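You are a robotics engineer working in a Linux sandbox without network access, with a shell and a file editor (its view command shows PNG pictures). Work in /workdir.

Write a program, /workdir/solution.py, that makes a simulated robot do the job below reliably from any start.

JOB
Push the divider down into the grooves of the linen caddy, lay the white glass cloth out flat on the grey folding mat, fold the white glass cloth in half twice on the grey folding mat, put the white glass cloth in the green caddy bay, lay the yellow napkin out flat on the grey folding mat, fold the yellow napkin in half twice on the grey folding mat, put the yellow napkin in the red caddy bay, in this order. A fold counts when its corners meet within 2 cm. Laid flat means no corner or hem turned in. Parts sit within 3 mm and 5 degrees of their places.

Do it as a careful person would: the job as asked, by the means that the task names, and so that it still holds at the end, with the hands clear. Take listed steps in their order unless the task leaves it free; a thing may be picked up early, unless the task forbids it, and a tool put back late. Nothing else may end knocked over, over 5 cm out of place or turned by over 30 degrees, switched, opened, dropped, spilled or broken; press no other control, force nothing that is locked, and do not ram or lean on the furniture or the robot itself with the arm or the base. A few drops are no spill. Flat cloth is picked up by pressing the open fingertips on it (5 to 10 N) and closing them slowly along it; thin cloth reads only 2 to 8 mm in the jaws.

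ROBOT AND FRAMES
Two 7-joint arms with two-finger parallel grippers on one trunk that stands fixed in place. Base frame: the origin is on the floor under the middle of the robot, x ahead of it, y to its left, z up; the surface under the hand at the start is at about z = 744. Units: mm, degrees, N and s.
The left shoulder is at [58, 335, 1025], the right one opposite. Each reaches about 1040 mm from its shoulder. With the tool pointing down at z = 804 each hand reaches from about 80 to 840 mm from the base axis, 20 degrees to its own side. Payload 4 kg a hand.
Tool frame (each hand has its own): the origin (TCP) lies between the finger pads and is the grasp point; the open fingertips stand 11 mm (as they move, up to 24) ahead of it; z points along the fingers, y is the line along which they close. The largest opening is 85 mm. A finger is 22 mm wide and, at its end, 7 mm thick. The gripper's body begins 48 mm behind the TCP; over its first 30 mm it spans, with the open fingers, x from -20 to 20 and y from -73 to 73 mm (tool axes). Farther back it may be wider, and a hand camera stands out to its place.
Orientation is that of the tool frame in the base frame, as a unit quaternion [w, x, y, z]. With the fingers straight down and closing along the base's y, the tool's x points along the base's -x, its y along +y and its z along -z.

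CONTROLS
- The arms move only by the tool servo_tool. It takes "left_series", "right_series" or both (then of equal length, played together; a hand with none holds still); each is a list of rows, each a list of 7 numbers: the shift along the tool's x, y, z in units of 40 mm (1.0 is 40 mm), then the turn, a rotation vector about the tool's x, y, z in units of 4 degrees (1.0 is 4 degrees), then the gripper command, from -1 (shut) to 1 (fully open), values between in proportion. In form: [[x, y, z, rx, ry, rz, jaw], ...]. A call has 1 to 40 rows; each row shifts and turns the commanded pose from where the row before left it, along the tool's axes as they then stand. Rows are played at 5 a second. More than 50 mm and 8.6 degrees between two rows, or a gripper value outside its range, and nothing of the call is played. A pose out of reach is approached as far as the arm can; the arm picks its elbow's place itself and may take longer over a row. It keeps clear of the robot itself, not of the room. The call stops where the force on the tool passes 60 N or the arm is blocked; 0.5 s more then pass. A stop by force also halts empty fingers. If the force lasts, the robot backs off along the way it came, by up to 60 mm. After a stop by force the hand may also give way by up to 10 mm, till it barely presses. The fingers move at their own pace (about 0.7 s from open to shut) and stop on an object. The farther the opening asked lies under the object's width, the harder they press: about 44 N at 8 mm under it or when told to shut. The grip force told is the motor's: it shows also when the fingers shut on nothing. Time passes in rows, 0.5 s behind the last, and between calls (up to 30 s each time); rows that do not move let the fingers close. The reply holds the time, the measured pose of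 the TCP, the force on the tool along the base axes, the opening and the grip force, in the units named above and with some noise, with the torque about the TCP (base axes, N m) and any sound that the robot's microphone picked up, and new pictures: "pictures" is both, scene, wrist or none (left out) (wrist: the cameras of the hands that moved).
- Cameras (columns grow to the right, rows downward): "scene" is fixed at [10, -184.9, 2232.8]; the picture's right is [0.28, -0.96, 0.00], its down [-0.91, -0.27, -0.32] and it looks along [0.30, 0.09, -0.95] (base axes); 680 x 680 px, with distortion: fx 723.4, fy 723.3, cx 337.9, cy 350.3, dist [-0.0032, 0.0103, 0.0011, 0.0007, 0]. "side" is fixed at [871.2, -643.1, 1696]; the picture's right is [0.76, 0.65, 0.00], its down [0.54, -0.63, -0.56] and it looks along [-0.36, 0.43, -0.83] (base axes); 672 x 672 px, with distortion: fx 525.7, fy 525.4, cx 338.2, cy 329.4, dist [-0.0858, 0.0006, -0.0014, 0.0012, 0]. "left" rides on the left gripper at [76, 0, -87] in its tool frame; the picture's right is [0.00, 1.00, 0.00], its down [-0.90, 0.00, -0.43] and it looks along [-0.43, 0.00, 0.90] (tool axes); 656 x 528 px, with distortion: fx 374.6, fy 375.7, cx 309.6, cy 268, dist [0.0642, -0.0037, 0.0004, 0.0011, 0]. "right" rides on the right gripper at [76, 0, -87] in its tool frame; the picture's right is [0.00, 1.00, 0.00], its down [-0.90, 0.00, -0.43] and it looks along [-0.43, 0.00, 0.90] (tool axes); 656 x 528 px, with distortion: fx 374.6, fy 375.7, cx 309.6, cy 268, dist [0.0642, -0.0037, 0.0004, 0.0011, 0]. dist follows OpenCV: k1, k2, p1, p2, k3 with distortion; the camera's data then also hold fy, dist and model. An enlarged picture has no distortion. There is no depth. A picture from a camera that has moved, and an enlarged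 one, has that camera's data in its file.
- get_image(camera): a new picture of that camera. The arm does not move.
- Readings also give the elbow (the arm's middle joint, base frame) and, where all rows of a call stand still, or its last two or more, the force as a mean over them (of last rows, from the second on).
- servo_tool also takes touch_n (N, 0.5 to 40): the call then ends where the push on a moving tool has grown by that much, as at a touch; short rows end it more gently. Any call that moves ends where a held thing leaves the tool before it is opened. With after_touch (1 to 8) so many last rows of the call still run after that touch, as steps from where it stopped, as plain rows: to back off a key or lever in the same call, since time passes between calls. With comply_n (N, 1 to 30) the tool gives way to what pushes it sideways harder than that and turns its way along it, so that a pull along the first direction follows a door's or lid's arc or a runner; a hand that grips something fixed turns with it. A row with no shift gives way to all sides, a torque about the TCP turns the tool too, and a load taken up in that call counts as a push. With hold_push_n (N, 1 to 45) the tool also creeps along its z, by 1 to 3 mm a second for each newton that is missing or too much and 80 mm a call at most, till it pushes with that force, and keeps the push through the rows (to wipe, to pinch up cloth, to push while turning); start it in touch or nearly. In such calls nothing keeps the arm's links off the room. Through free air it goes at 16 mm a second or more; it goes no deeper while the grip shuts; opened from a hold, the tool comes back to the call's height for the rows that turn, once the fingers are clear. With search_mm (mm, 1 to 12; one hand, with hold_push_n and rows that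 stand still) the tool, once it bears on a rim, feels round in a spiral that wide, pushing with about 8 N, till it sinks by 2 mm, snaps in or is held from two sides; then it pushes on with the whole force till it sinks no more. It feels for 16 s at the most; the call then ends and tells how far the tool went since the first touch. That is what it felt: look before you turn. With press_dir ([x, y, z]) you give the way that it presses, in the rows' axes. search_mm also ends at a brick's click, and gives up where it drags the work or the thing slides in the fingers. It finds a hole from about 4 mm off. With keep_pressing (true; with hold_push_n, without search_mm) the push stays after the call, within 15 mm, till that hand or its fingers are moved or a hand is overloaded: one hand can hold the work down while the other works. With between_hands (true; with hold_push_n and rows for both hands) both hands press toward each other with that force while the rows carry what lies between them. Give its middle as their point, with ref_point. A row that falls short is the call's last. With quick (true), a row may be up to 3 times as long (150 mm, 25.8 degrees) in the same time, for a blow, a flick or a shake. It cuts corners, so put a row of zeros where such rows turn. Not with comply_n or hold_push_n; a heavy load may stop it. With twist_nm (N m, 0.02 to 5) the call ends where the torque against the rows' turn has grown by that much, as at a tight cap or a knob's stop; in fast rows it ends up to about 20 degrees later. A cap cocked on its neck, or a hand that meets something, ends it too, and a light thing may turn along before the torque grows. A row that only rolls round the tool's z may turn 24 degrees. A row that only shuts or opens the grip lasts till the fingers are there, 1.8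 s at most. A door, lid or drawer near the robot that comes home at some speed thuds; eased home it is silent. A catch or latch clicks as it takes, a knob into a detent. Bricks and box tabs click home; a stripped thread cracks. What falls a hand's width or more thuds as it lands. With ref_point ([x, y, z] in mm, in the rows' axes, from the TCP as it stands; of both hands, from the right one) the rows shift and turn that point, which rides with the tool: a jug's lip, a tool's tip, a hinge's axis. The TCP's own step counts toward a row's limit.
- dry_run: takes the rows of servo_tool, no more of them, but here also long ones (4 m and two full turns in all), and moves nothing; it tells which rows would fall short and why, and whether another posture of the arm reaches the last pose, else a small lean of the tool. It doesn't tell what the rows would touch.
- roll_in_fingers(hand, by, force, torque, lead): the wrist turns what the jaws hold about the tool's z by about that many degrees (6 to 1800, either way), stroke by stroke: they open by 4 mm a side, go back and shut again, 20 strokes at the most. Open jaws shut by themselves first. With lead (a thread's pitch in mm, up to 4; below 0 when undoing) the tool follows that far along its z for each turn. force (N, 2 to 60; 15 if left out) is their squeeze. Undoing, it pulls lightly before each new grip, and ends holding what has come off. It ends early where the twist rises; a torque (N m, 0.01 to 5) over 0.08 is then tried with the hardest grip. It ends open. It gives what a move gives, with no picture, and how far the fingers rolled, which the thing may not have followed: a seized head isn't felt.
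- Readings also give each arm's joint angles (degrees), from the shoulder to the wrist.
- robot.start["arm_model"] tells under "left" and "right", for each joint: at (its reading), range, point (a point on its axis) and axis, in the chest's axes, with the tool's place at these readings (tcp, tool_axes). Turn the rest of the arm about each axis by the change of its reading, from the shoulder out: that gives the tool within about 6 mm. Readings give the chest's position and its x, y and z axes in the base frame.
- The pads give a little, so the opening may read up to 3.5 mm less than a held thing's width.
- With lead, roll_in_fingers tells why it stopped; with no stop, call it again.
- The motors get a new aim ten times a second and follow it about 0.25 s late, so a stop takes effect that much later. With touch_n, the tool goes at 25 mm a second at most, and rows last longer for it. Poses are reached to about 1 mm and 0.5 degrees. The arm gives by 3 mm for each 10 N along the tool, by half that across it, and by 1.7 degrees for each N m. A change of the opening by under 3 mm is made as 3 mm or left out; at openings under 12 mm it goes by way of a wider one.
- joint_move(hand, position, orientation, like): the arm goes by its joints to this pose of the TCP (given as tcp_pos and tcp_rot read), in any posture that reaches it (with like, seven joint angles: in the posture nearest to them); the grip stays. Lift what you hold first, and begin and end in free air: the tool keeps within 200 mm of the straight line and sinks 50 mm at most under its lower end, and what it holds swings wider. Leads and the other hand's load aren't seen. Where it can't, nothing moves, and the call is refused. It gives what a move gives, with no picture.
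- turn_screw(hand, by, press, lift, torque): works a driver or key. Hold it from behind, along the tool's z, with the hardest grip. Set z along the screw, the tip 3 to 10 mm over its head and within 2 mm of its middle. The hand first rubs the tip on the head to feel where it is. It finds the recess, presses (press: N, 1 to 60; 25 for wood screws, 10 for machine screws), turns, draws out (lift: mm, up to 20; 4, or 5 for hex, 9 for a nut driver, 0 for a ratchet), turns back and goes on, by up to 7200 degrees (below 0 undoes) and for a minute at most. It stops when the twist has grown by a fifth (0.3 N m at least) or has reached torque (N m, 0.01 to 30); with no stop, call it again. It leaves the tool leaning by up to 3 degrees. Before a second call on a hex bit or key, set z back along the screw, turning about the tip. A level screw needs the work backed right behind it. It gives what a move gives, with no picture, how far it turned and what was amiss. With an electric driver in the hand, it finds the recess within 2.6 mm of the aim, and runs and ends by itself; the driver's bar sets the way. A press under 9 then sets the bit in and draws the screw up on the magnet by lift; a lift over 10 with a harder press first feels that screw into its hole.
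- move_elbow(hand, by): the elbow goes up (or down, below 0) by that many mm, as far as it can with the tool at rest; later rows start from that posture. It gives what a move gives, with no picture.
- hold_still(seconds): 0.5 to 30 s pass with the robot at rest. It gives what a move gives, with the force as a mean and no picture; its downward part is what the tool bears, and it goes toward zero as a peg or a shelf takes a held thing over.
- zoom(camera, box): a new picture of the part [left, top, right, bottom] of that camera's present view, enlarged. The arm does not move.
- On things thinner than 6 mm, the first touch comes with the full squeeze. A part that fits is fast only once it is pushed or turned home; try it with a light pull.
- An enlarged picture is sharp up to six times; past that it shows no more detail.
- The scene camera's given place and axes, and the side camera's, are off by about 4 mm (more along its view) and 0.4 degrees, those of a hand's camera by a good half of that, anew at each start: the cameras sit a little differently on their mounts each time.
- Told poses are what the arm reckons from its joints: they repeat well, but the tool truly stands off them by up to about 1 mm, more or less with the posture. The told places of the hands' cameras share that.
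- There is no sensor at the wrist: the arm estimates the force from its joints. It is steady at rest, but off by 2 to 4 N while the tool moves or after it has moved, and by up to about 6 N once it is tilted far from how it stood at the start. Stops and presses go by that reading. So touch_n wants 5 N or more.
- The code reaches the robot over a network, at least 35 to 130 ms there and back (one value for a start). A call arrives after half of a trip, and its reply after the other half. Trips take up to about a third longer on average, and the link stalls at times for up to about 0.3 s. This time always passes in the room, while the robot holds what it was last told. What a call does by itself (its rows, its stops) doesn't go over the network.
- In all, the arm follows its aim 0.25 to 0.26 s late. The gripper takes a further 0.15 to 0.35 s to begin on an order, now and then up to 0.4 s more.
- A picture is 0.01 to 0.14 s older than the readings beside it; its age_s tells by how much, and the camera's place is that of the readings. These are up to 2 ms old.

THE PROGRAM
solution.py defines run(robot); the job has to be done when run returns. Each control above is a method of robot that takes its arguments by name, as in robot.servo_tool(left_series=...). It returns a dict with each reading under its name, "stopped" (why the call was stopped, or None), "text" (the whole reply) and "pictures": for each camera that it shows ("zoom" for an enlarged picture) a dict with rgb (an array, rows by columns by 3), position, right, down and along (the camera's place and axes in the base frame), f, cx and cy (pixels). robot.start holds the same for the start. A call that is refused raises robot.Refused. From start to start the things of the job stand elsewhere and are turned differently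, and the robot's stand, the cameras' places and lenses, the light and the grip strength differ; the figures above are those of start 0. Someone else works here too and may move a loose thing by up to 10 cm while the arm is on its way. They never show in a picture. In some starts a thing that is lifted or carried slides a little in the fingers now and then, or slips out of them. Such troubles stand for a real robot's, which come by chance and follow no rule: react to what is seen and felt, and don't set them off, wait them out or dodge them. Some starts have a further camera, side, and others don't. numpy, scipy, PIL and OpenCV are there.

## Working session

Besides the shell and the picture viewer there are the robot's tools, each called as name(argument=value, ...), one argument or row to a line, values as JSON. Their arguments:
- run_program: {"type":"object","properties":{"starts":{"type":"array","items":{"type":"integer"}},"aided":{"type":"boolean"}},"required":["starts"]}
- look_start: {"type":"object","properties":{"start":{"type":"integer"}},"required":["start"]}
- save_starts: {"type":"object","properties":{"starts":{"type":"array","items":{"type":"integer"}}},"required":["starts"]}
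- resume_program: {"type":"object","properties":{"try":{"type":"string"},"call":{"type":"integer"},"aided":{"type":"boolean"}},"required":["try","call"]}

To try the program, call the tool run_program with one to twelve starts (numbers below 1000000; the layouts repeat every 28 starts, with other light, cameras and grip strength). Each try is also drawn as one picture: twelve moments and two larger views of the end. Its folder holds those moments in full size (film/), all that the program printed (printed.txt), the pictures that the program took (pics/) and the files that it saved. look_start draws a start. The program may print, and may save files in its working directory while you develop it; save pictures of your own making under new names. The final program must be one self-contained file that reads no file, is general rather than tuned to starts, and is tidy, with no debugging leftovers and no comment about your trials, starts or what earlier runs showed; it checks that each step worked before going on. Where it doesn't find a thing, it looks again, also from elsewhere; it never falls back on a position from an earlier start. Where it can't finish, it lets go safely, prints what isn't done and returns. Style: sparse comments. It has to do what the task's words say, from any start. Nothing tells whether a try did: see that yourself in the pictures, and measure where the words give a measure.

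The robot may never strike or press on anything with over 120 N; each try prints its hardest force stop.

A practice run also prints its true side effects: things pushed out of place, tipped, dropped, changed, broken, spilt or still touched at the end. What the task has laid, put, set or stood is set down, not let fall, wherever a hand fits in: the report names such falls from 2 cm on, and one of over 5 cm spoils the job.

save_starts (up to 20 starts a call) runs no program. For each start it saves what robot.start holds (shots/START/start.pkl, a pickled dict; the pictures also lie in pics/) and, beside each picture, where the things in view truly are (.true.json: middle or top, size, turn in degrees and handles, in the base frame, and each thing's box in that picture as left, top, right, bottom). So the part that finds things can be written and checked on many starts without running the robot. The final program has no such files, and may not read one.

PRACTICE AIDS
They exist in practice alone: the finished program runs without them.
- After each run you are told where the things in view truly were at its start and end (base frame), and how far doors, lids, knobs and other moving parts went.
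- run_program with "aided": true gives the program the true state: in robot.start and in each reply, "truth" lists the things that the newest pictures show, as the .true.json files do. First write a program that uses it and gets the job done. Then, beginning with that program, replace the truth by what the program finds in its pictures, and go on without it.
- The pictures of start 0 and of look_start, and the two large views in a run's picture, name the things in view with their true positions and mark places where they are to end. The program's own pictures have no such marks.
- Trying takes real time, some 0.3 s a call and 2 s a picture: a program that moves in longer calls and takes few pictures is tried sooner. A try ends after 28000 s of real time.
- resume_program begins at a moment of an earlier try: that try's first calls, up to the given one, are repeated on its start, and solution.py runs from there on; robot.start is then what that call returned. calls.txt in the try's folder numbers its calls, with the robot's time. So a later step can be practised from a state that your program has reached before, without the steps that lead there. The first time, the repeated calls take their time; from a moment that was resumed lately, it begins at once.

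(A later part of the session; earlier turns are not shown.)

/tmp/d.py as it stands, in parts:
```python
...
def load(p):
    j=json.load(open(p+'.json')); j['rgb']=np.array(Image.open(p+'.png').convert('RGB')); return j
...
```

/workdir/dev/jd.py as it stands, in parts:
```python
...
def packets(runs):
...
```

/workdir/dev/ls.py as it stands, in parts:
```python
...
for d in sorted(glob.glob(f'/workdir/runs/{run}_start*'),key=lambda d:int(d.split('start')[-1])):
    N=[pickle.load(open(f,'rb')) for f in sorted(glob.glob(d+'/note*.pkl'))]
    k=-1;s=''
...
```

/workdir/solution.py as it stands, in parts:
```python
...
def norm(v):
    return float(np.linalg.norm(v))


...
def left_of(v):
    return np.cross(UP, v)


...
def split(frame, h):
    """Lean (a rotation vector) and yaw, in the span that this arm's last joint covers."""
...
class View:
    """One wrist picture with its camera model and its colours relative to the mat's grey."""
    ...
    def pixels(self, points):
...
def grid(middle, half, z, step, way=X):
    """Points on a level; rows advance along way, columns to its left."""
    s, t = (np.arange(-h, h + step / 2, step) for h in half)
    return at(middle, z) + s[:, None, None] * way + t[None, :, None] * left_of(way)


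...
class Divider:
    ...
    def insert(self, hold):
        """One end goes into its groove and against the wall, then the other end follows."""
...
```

View /workdir/pics/m.png

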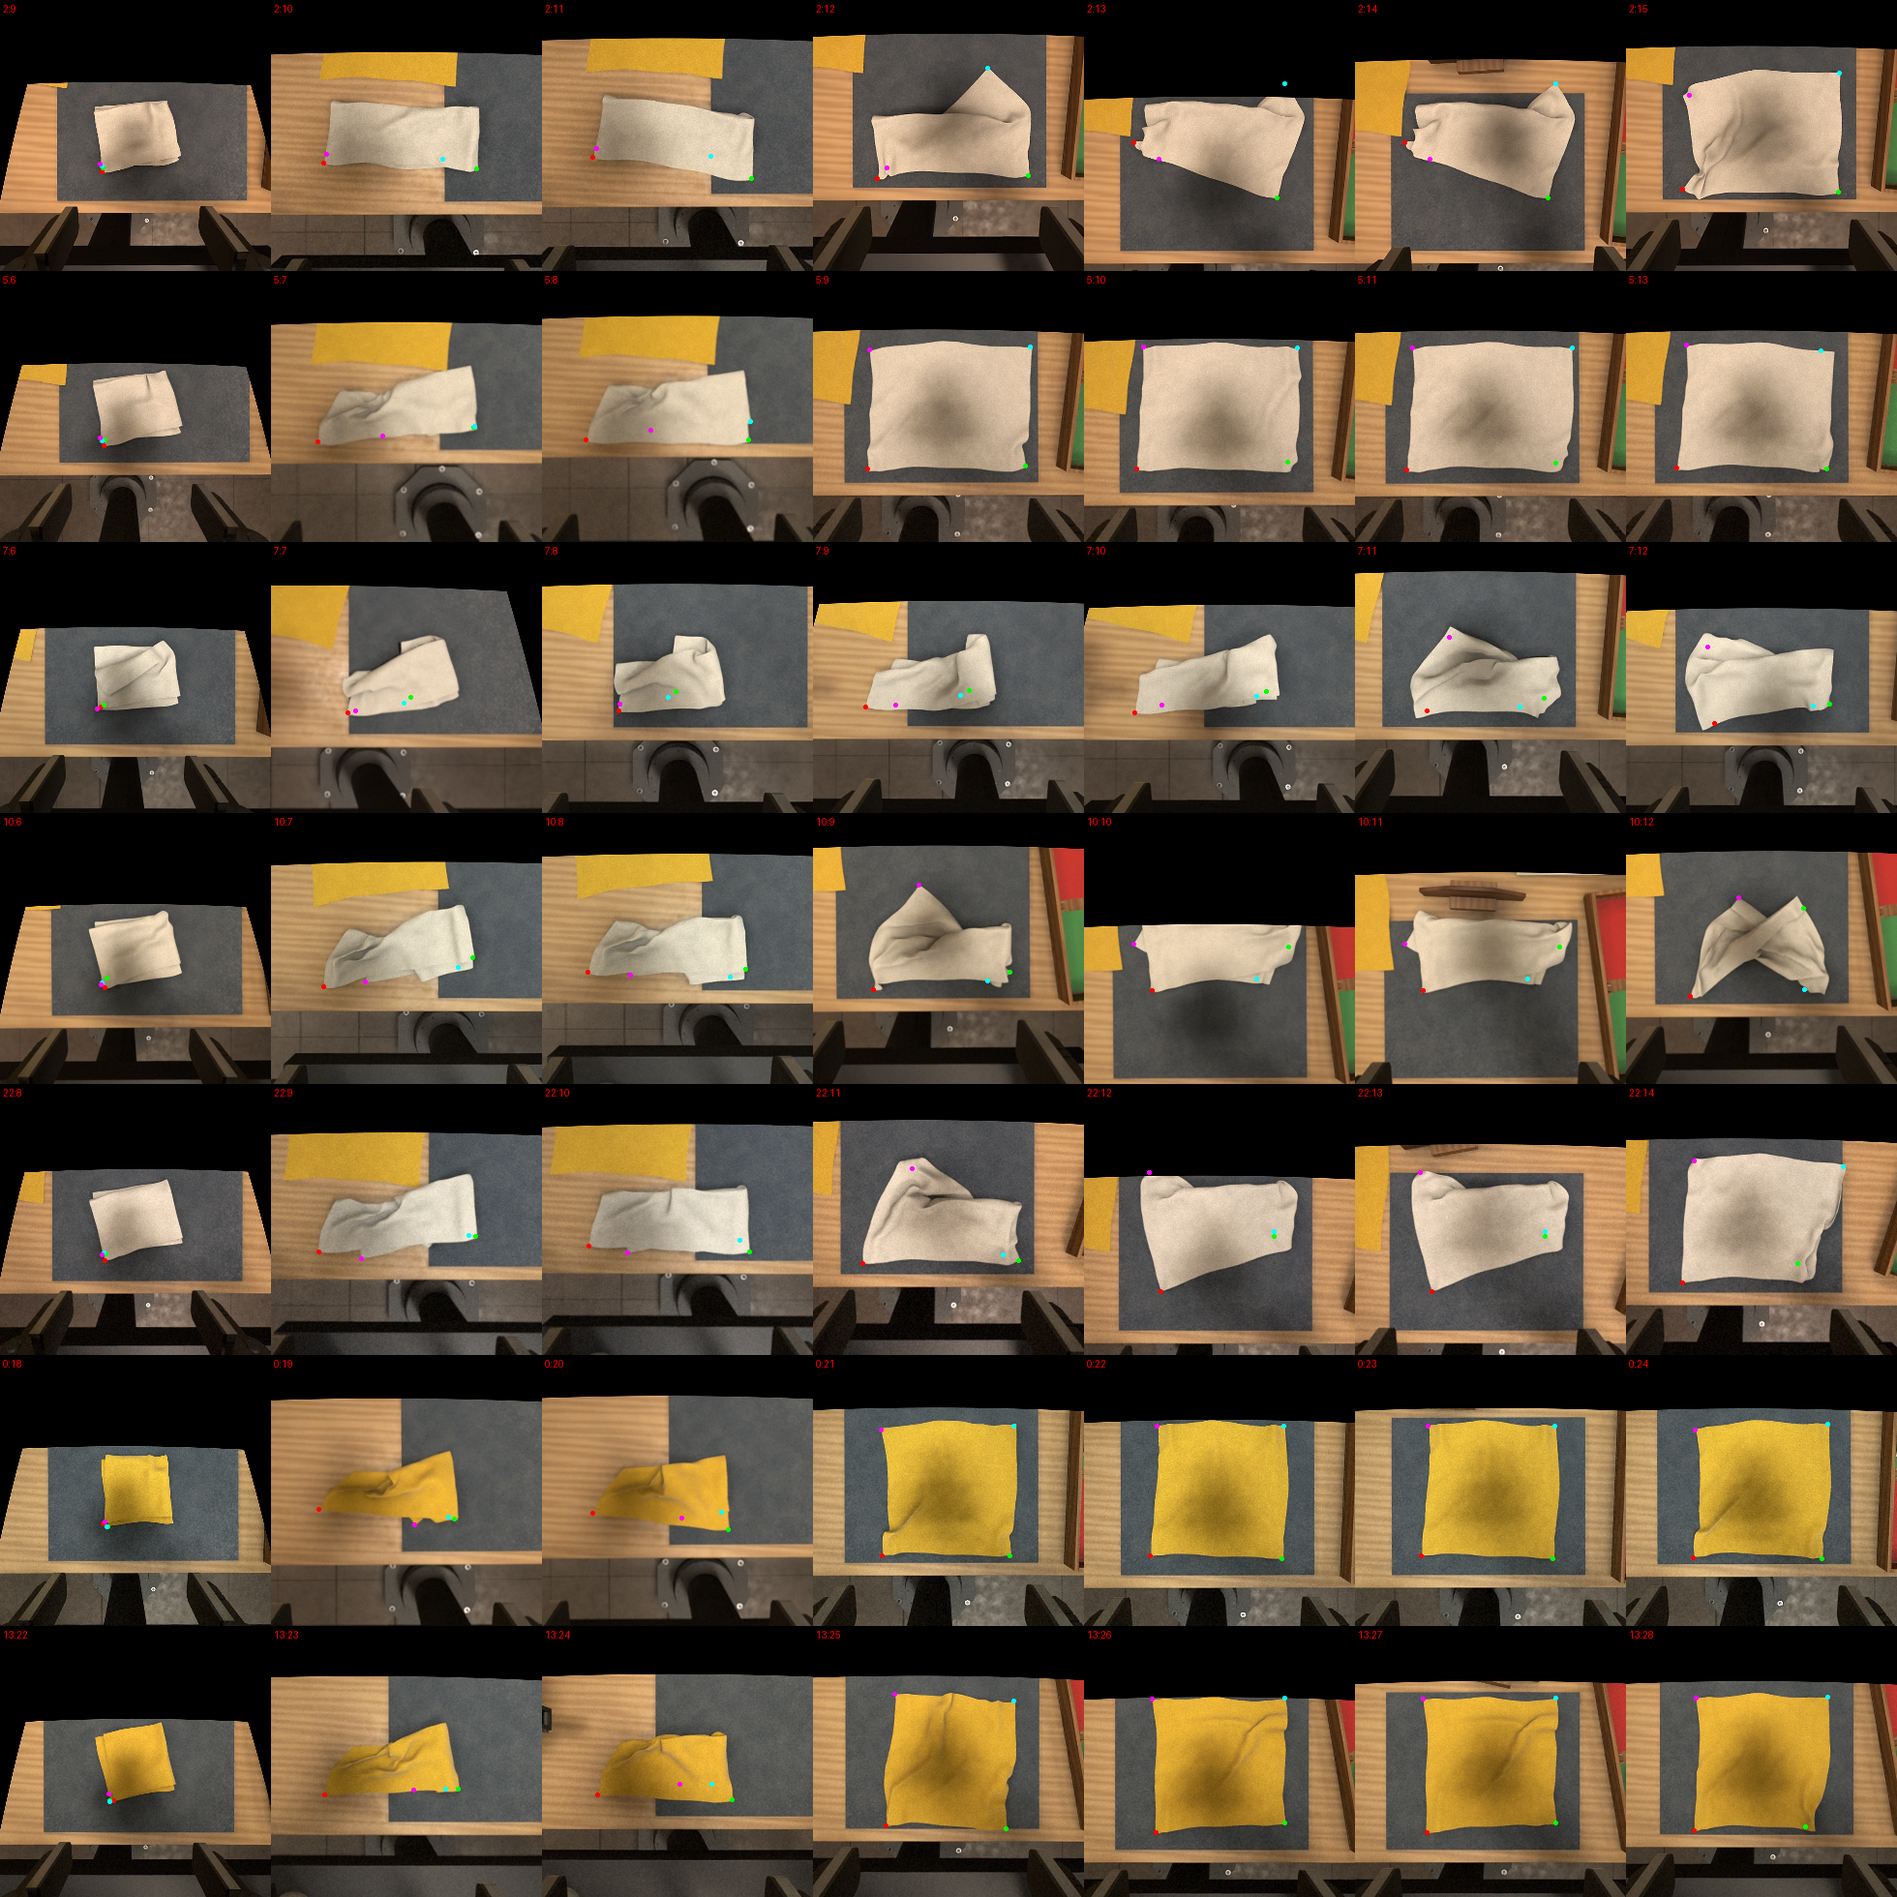

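```bash
cd /workdir && cat > dev/pk.py <<'E'
# collects packet views on the mat -> dev/packets.pkl
import sys,glob,pickle; sys.path.insert(0,'/workdir')
from solution import *
out=[]
for d in sorted(glob.glob('/workdir/runs/0[4-9][0-9]_start*')):
    N=[]
    for f in sorted(glob.glob(d+'/note*.pkl')):
        try: N.append(pickle.load(open(f,'rb')))
        except Exception: pass
    for i,n in enumerate(N):
        if 'view' not in n or n['way'] is None: continue
        C=n['C']; sp=max(norm(p-q) for p in C for q in C)
        if sp>90 or max(abs(C.mean(0)-n['mat'])[:2]-(200,215))>0: continue
        n=dict(n,run=d.split('/')[-1].replace('_start',':'),i=i,sp=sp,fresh=N[i-1]['tag']=='draped'); n.pop('t'); out.append(n)
pickle.dump(out,open('/workdir/dev/packets.pkl','wb')); print(len(out),sum(n['fresh'] for n in out))
E
python3 dev/pk.py; cat > dev/pv.py <<'E'
import sys,pickle; sys.path.insert(0,'/workdir')
from solution import *
from PIL import Image, ImageDraw
P=[n for n in pickle.load(open('/workdir/dev/packets.pkl','rb')) if n['fresh'] and n['colour']==sys.argv[1] and n['run']>=sys.argv[2] and n['sp']<float(sys.argv[3])]
def G(n): w=n['way']; return (n['C']-n['C'].mean(0))@np.array([-w,-left_of(w)]).T
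def fan(n): g=G(n)[:,1]; return (g[0]+g[3]-g[1]-g[2])/2
P.sort(key=fan); tiles=[]; st=.8
for n in P:
    v=View(n['view']['picture'],n['view']['mount'],n['view']['grey']); u=left_of(n['way']); c=n['points'].mean(0)
    g=grid(c,(100,110),750,st,u)[::-1,::-1]; px=v.pixels(g).astype(np.float32)
    im=cv2.remap(np.asarray(n['view']['picture']['rgb']),px[...,0],px[...,1],cv2.INTER_CUBIC).astype(float)[...,:2].mean(-1)
    hi=np.percentile(im,99); I_=Image.fromarray(np.clip((im-hi*.45)/(hi*.55)*255,0,255).astype(np.uint8)).convert('RGB'); d=ImageDraw.Draw(I_)
    for k,p in enumerate(n['C']):
        x,y=(110+(p-c)@n['way'])/st,(100-(p-c)@u)/st; d.ellipse([x-2,y-2,x+2,y+2],fill=['red','lime','cyan','magenta'][k])
    d.text((3,3),f"{n['run']} fan {fan(n):.0f} sp {n['sp']:.0f}",fill='yellow'); tiles.append(I_)
w,h=tiles[0].size; cols=7; M=Image.new('RGB',(cols*w,-(-len(tiles)//cols)*h))
for k,t in enumerate(tiles): M.paste(t,(k%cols*w,k//cols*h))
M.save('/workdir/pics/m.png'); print(len(P),M.size)
E
python3 dev/pv.py white 057 36
```

```text
295 166
30 (1932, 1255)
```

View /workdir/pics/m.png

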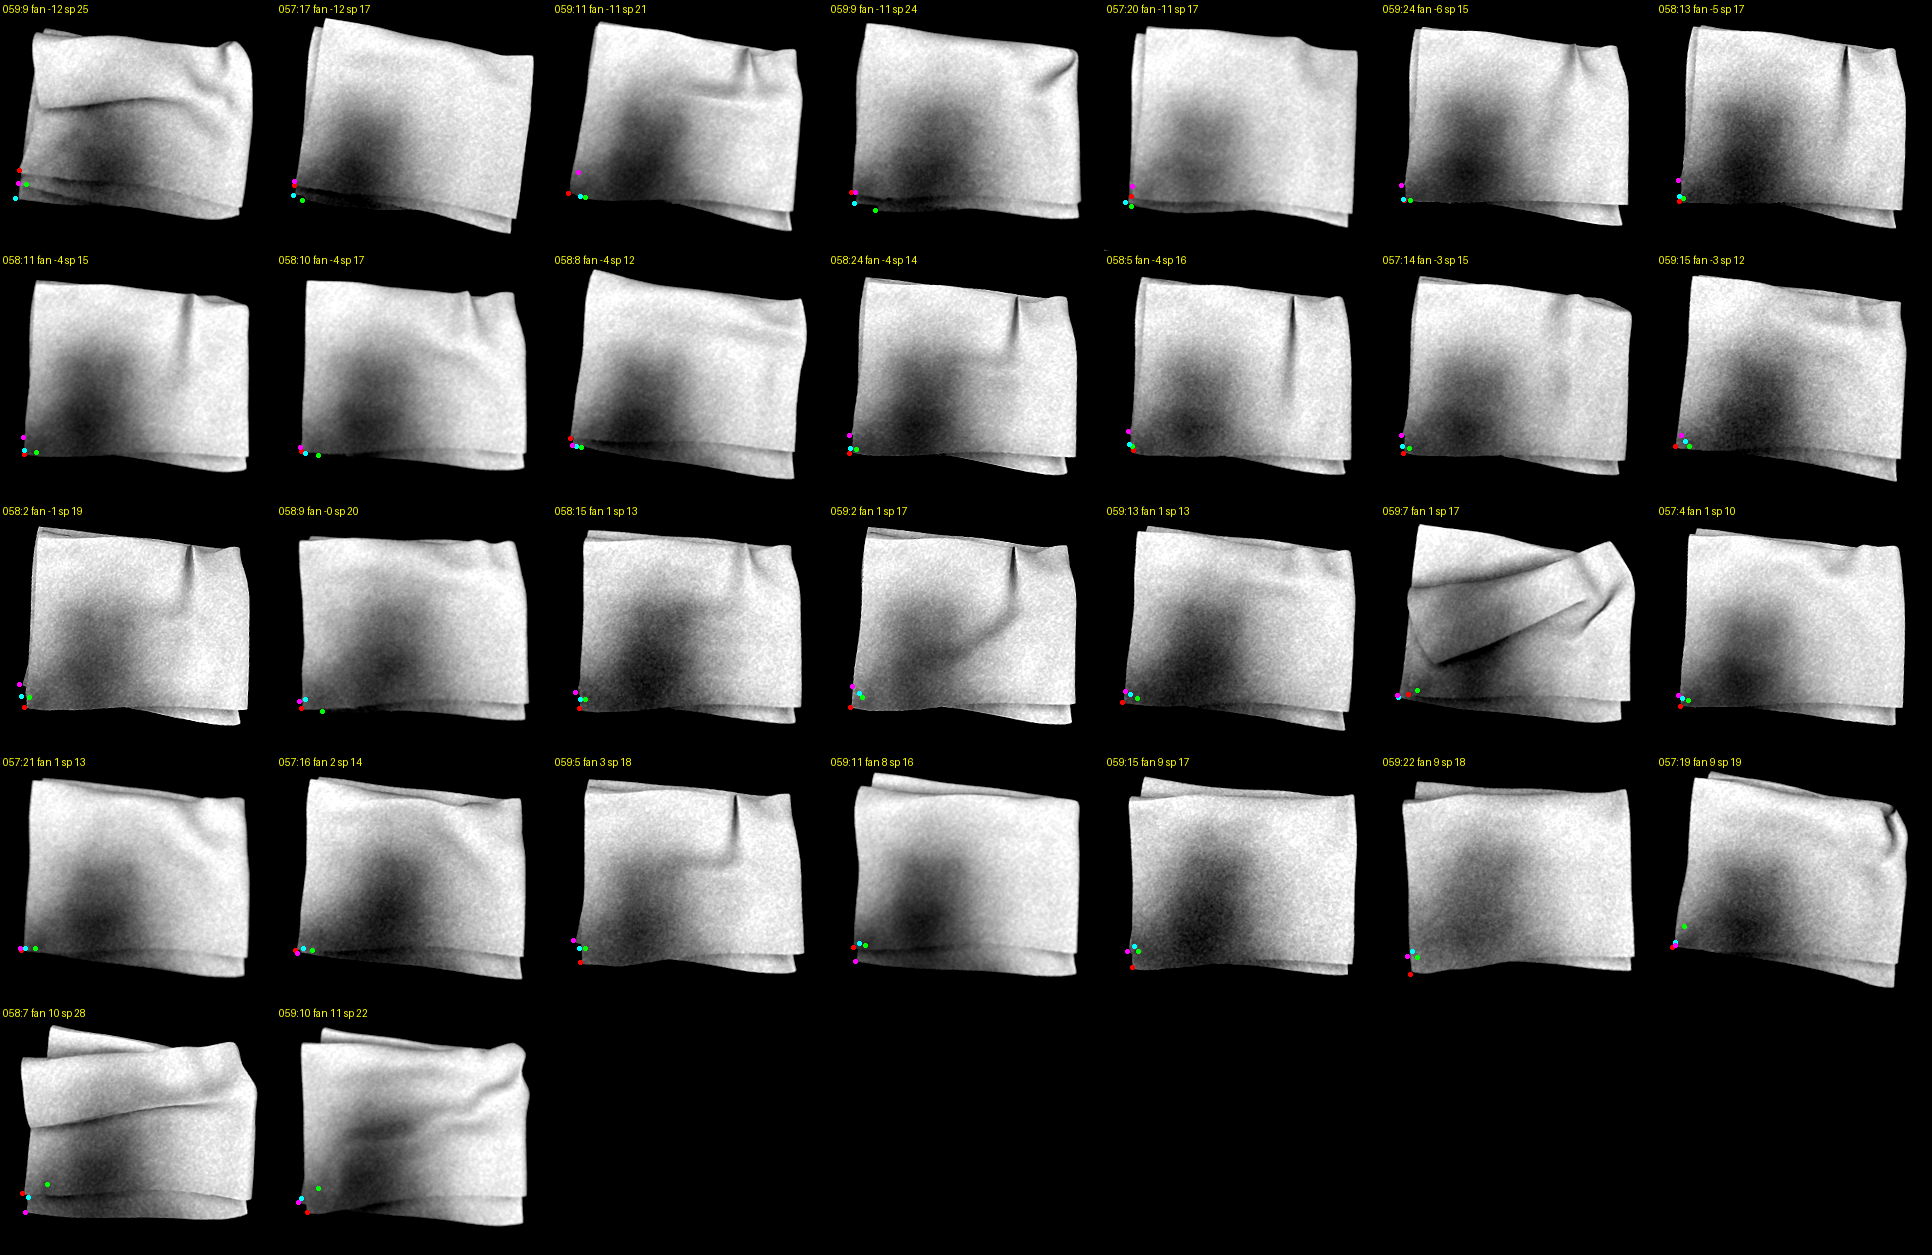

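```bash
cd /workdir && wc -l src/*.py && cat src/cloth.py
```

```text
  277 src/cloth.py
  200 src/divider.py
   14 src/main.py
  333 src/motion.py
   61 src/room.py
  329 src/sight.py
 1214 total


class Cloth:
    """Lays one cloth out on the mat, folds it twice and puts it in its bay."""

    def __init__(self, room, colour, depth, breadth, bay):
        self.room, self.arms, self.eyes, self.mat = room, room.arms, room.eyes, room.mat
        self.colour, self.depth, self.breadth, self.bay = colour, depth, breadth, bay
        self.near = self.mat + at((60, 385), 0)
        self.outline = None

    def see(self, height, z):
        """Looks at the cloth from above, and again until the picture holds all of it."""
        for attempt in range(4):
            h = "left" if self.near[1] > self.mat[1] + 200 else "right"
            self.room.park("right" if h == "left" else "left")
            view = self.eyes.overview(h, self.near, height + 40 * attempt)
            patch = Patch([view], grid(self.near, (400, 400), z, 1.5))
            outline = Outline(patch, self.colour, patch.points[..., 0] > self.room.edge)
            note(self, 'see', view, outline)
            if outline.area < self.depth * self.breadth / 12:
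                self.near = self.mat + Y * (0, 385, -200, 0)[attempt]
                continue
            self.near, self.outline = outline.middle(), outline
            if outline.whole:
                break
        if self.outline is None:
            raise Trouble(f"the {self.colour} cloth can't be found")
        return self.outline

    def corners(self):
        return self.outline.corners(self.outline.axis(X))

    def corner_spots(self, side=-X, inset=0.0):
        """For each hand, where it pinches its corner on that side, and the ways along the two edges from there."""
        corners, spots = self.corners()[::-int(side[0])], {}
        for h, (own, other, opposite) in zip(HANDS, ((0, 1, 3), (1, 0, 2))):
            across, along = (unit(corners[i] - corners[own]) for i in (other, opposite))
            spots[h] = at(corners[own] + along * (15 + inset / 2) + across * (30 + inset), 743), across, along
        return spots

    def awkward(self, h, spot, margin):
        """How far a spot lies out of reach, off the table or on the mat's step."""
        beyond = abs(spot - self.mat)[:2] - MAT_SIZE / 2
        off_step = max(max(beyond - (12, 30)), min(-beyond - (12, 30)))
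        return (max(0, max(self.room.edge + 22, 258) + margin - spot[0]) + max(0, margin - off_step)
                + self.arms.out_of_reach(h, spot + UP * TIP, upright(180), margin))

    def bring_within_reach(self):
        """Pulls each near corner to where its hand can pinch it; pushed cloth would only buckle."""
        for _ in range(3):
            spots = {h: spot for h, spot in self.corner_spots().items() if self.awkward(h, spot[0], 0) > 2}
            if not spots:
                return
            for h, (spot, across, along) in spots.items():
                shifts = [by for by in grid(-X * 50, (180, 120), 0, 6).reshape(-1, 3) if by @ across > -0.25 * norm(by) and norm(by) > 35]
                by = min(shifts, key=lambda by: norm(by) + 20 * self.awkward(h, spot + by, 14))
                ahead = 50 * np.maximum(0, (unit(by) @ along, unit(by) @ across))
                point = spot + along * (25 + ahead[0]) + across * (10 + ahead[1] + np.clip(-by @ along, 0, 110))
                log('drag', h, 'by', I(by), 'at', I(point - spot), 'spot', I(spot - self.mat))
                self.slide("left", point, by, 8, 10, closing_along(across))
            self.near = self.near + by / 2
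            self.see(560, TABLE + 2)

    def stow(self):
        self.see(560, TABLE + 2)
        for attempts_left in reversed(range(self.attempts)):
            self.bring_within_reach()
            self.lay()
            try:
                self.fold_across()
                self.fold_along()
            except (Slip, Misfold) as e:
                log('REDO', repr(e))
                self.see(480, MAT_TOP + 1)
                continue
            for _ in range(2):
                if self.corners_meet(attempts_left) and self.grip_nose():
                    return self.put_away()
            log('REDO packet')
            self.open_out()
        raise Trouble(f"the {self.colour} cloth won't fold squarely")

    def lay(self):
        side = -X
        for _ in range(6):
            with contextlib.suppress(Slip):
                self.hang_and_drape(side)
                side = -side
            self.see(480, MAT_TOP + 1)
            if self.lies_flat():
                return
        raise Trouble(f"the {self.colour} cloth won't lie flat")

    def lies_flat(self):
        corners = self.corners()
        sides = np.linalg.norm(corners - np.roll(corners, -1, 0), axis=1)
        log('flat?', I(sides), round(self.outline.area / self.depth / self.breadth, 3), I([self.outline.corner_angle(c) for c in corners]))
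        return (np.all(abs(self.outline.points - self.mat)[:, :2] < MAT_SIZE / 2 + 3)
                and np.all(sides > np.tile((self.breadth, self.depth), 2) - 20)
                and max(map(self.outline.corner_angle, corners)) < 112
                and self.outline.area > 0.93 * self.depth * self.breadth)

    def hang_and_drape(self, side):
        """Lifts the cloth by its corners on that side and draws it down onto the mat from the other."""
        arms, depth = self.arms, self.depth
        doubled = self.outline.area < 0.7 * depth * self.breadth and norm(flat(self.near - self.mat)) < 200
        spots = self.corner_spots(side, 15 * doubled)
        short = 185 - norm(spots["left"][0] - spots["right"][0])
        if short > 0:
            log('WIDEN', round(short))
            self.slide("left", spots["left"][0], Y * (short + 70), 8, 10)
            return
        lean = min(lean for lean in range(0, 41, 2) if lean == 40 or all(
            arms.spare_reach(h, p + UP * TIP, leaned(upright(180), -X, lean)) > 0 for h, (p, _, _) in spots.items()))
        arms.take({h: (p, p + across * 22, leaned(closing_along(across), left_of(across) * -SIDE[h], lean), 44)
                   for h, (p, across, _) in spots.items()})
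        pair = Pair(arms, lean)
        pair.carry([(at(pair.middle - side * 8, 783), pair.line, lean)], step=15)
        pair.gap = self.breadth - 97 - 30 * doubled
        goal, top = flat(self.mat - Y * 10), 750 + depth
        start, end = goal - side * 165, goal + side * (depth / 2 - 10)

        def station(p, z, lean, line=Y):
            return at(p, z), line, -lean * side[0]

        rise, way = pair.middle - side * 70, start - pair.middle
        pair.follow([station(rise + way * 0.1, 935, 10, pair.line), station(rise + way * 0.35, top, 15, pair.line)]
                    + [station(start, top, 15)] * 6, step=30)
        log('  hang', grips(arms), I(corners(arms, self.colour) - at(start, 745)))
        pair.follow([station(start + side * 15, top - 74, 15), station(start + side * 90, top - 100, 15),
                     station(start + side * 180, top - 170, 10), station(end - side * 15, 790, 5), station(end, 772, 0)], step=16)
        pair.follow([station(end, 748, 0)], step=12)
        arms.spread(HANDS, 52, 0.5)
        self.near = self.mat

    def fold_across(self):
        """Lifts the cloth by the middles of its sides and lays the hanging halves down together."""
        arms, half = self.arms, self.depth / 2
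        near_left, near_right, far_right, far_left = self.corners()
        line = unit(far_left - far_right)
        left, right = (at(self.outline.edge((near + far) / 2 + unit(far - near) * beyond, out, 10) - out * 22, 742)
                       for near, far, out, beyond in ((near_left, far_left, line, 2.5), (near_right, far_right, -line, -2.5)))
        yaw = heading(left - right)
        arms.take({"left": (left, left, upright(yaw + 180), 46), "right": (right, right, upright(yaw), 46)})
        pair, line, way = Pair(arms), toward(104), toward(14)
        stretch = np.clip((norm(flat(self.mat - arms.shoulder["left"])) - 580) / 100, 0, 1)
        self.near = self.mat + at((-28, -3), 0) + at((-30, 20), 0) * stretch
        spine, hang = self.near + way * (half / 2 + 5), 722 + half
        pair.carry([(at(pair.middle, 775), pair.line)], step=15)
        pair.carry([(at(pair.middle, hang + 25), pair.line)], step=20)
        pair.gap += self.V.get('t1', 6)
        pair.carry([(at(pair.middle, hang + 25), pair.line), (at(spine - way * (half + 45), hang + 30), line)], step=20, turn=4)
        log('  hang', grips(arms))
        pair.follow([(at(spine - way * (half - 15), hang - 20), line), (at(spine - way * 45, 773), line),
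                     (at(spine - way * 15, 755), line)], step=15)
        arms.move({h: (arms.place(h) + way * 15, None, 32) for h in HANDS}, step=5)
        arms.shift(HANDS, way * 30, step=10)
        arms.shift(HANDS, UP * 50)
        self.see(420, MAT_TOP + 2)
        line = self.outline.axis(way)
        s, t = (self.outline.points @ np.c_[line, left_of(line)]).T
        depths = [np.ptp(s[abs(t - place) < 22]) for place in np.linspace(t.min() + 22, t.max() - 22, 3)]
        log('strip?', I(np.array(depths) - half), round(self.outline.area / half / self.breadth, 2))
        if np.ptp(depths) > 8.5 or abs(self.outline.area / half / self.breadth - 1) > 0.06:
            raise Misfold

    def fold_along(self):
        """Bares the lower layer at the open edge, lifts the strip there and at its spine and lays it down doubled."""
        arms, half = self.arms, self.breadth / 2
        line = self.outline.axis(toward(14))
        way = -left_of(line)
        middle = at(self.near + way * 0.7, 746)
        V = dict(dict(cut=self.breadth / 15 - 13, gap=0, late=9, soff=0, eoff=0, sw=46, ew=46, e_in=-0.5, e_lean=0, slide=5, left=0), **self.V)
        end = self.outline.edge(self.outline.edge(middle, line, 25) - line * 100, way, 15)
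        arms.drag("right", at(end - way * 35, 747), way * V['cut'], frame=upright(heading(line) + 90))
        if V['slide']: arms.drag("right", at(self.outline.edge(middle, line, 25) - line * 65 - way * V['left'], 747), line * V['slide'])
        self.see(420, MAT_TOP + 2)
        spine = self.outline.edge(middle, line, 25)
        middle = at(np.mean([self.outline.edge(spine - line * 20, side, 12) for side in (way, -way)], 0), 746) + way * 0.5
        spine = at(self.outline.edge(middle, line, 25) - line * 12 + way * V['soff'], 748)
        hem = at(self.outline.edge(middle + way * V['eoff'], -line, 12) + line * V['e_in'], 746 + V['e_lean'] * 0.19)
        note(self, 'spots', spine, hem)
        frames = leaned(upright(heading(line) + 180), line, 4), leaned(upright(heading(line)), -line, V['e_lean'])
        arms.take({h: (p, p, frame, w) for h, p, frame, w in zip(HANDS, (spine, hem), frames, (V['sw'], V['ew']))}, 24)
        pair = Pair(arms)
        way = -left_of(pair.line)
        end = pair.middle + way * max(50, half + hem[1] - 65)

        def station(back, z):
            return at(end - way * back, 745 + z), pair.line

        pair.carry([(at(pair.middle, 775), pair.line)], step=18)
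        pair.carry([(at(pair.middle, 762 + half), pair.line)], step=18)
        pair.gap += V['late']
        pair.carry([(at(pair.middle, 762 + half), pair.line), station(half + 95, half + 17)], step=18)
        hang_note(self, way)
        pair.follow([station(half + 70, half - 15), station(half + 25, half - 22), station(25, 28), station(0, 10)], step=14)
        self.way = way; note(self, 'draped')
        arms.grip(HANDS, 26)
        pair.gap += 56
        pair.follow([(*station(0, 20), 0, 26), (*station(0, 70), 0, 26)], step=12)
        self.room.park("left")
        self.room.park("right")
        self.near, self.way = end - way * half / 2, way
        self.see(350, MAT_TOP + 7)

    def corners_meet(self, attempts_left):
        """Whether the corners meet: one that stands out widens the outline at the free end or along the hems."""
        s, t = (self.outline.points @ np.c_[self.way, left_of(self.way)]).T
        length = np.ptp(s[t < t.min() + 50]) - self.breadth / 2
        width = np.ptp(t[s < s.min() + 50]) - self.depth / 2
        area = self.outline.area * 4 / self.depth / self.breadth
        log('judge', round(length, 1), round(width, 1), round(area, 3))
        return length < 5 and width < self.V['width'] and 0.92 < area < self.V['area']

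    def open_out(self):
        """Unrolls the packet by its top corner and frees the other near corner, ready to be laid anew."""
        way, line = self.way, left_of(self.way)
        corner = self.outline.corners(line)[0]
        legs = -line * 36, line * 86 - way * (self.breadth + 10)
        self.slide("left", at(corner + way * 35 + line * 35, 750), legs, 8, 12, closing_along(way))
        self.near = corner - way * self.breadth / 2 + line * 90
        self.see(560, MAT_TOP)
        self.slide("right", at(self.corners()[1] - way * 35 + line * 30, 747), way * 8 - line * 48, 8, 6, closing_along(way))
        self.see(560, MAT_TOP)

    def slide(self, h, *how):
        self.room.park("right" if h == "left" else "left")
        self.arms.drag(h, *how)

    def grip_nose(self):
        """Pinches the packet at its last fold; a thin bite holds the outer layer alone and is let go."""
        arms, outline = self.arms, self.outline
        self.room.find_caddy(filled=self.bay == "red")
        self.way = way = outline.axis(self.way)
        front = outline.points[(outline.points - self.near) @ way > self.breadth / 8] @ left_of(way)
        middle = self.near + left_of(way) * ((front.min() + front.max()) / 2 - self.near @ left_of(way))
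        nose = at(outline.edge(middle + left_of(way) * self.V.get('noff', 0), way, 11), 747)
        arms.pinch({"right": (nose - way * 2 + UP * 2.3, nose - way * (22 + self.V.get('pre', 7)), leaned(closing_along(way), way, 9), 40)}, 12)
        note(self, 'gripped')
        if arms.width("right") > 2.5:
            return True
        log('THIN NOSE')
        arms.move({"right": (arms.place("right") + way * 10, None, 30)}, step=5)
        arms.shift(["right"], UP * 50)
        self.see(350, MAT_TOP + 7)
        return False

    def put_away(self):
        """Draws the packet over the caddy's wall into the bay."""
        arms, caddy, way = self.arms, self.room.caddy, self.way
        bay = flat(caddy.bay(self.bay))
        into = min((-caddy.line, caddy.line, caddy.to_green, -caddy.to_green), key=lambda way: way[1])
        beyond = (bay - caddy.middle) @ into > BAY_OFFSET / 2

        def over(p, way, z):
            return at(p, z + TIP), closing_along(way), SHUT

        start, gate = flat(arms.tip("right")), bay - into * (150 + 2 * BAY_OFFSET * beyond)
        length = norm(gate - start)
        curve = interpolate.CubicHermiteSpline((0, 1), (start, gate), (way * length, into * length))
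        arms.follow({"right": [over(curve(s), unit(curve(s, 1)) + way * (1 - s) + into * s, 755 + 52 * s)
                               for s in np.linspace(0.1, 1, 10)]}, step=15)
        self.way = into; note(self, 'gate')
        end = min(self.breadth / 4 - 18, 64 if abs(into @ caddy.to_green) > 0.5 else 74)
        route = [(-240, 807), (-140, 838), (-60, 838)] if beyond else [(-30, 807)]
        arms.follow({"right": [over(bay + into * along, into, z) for along, z in route + [(end - 15, 790), (end, 762)]]}, step=15)
        note(self, 'down')
        log('  down', grips(arms))
        arms.move({"right": (arms.place("right") + into * 4 + UP * 2, None, 26)}, step=3)
        arms.shift(["right"], UP * 80)
        self.near, self.way = bay, into
        if end < self.breadth / 4 - 20:
            note(self, 'released')
            arms.drag("right", at(bay + into * 55, 756), into * 14, 6, 3)
        self.see(330, CADDY_FLOOR + 7)
```

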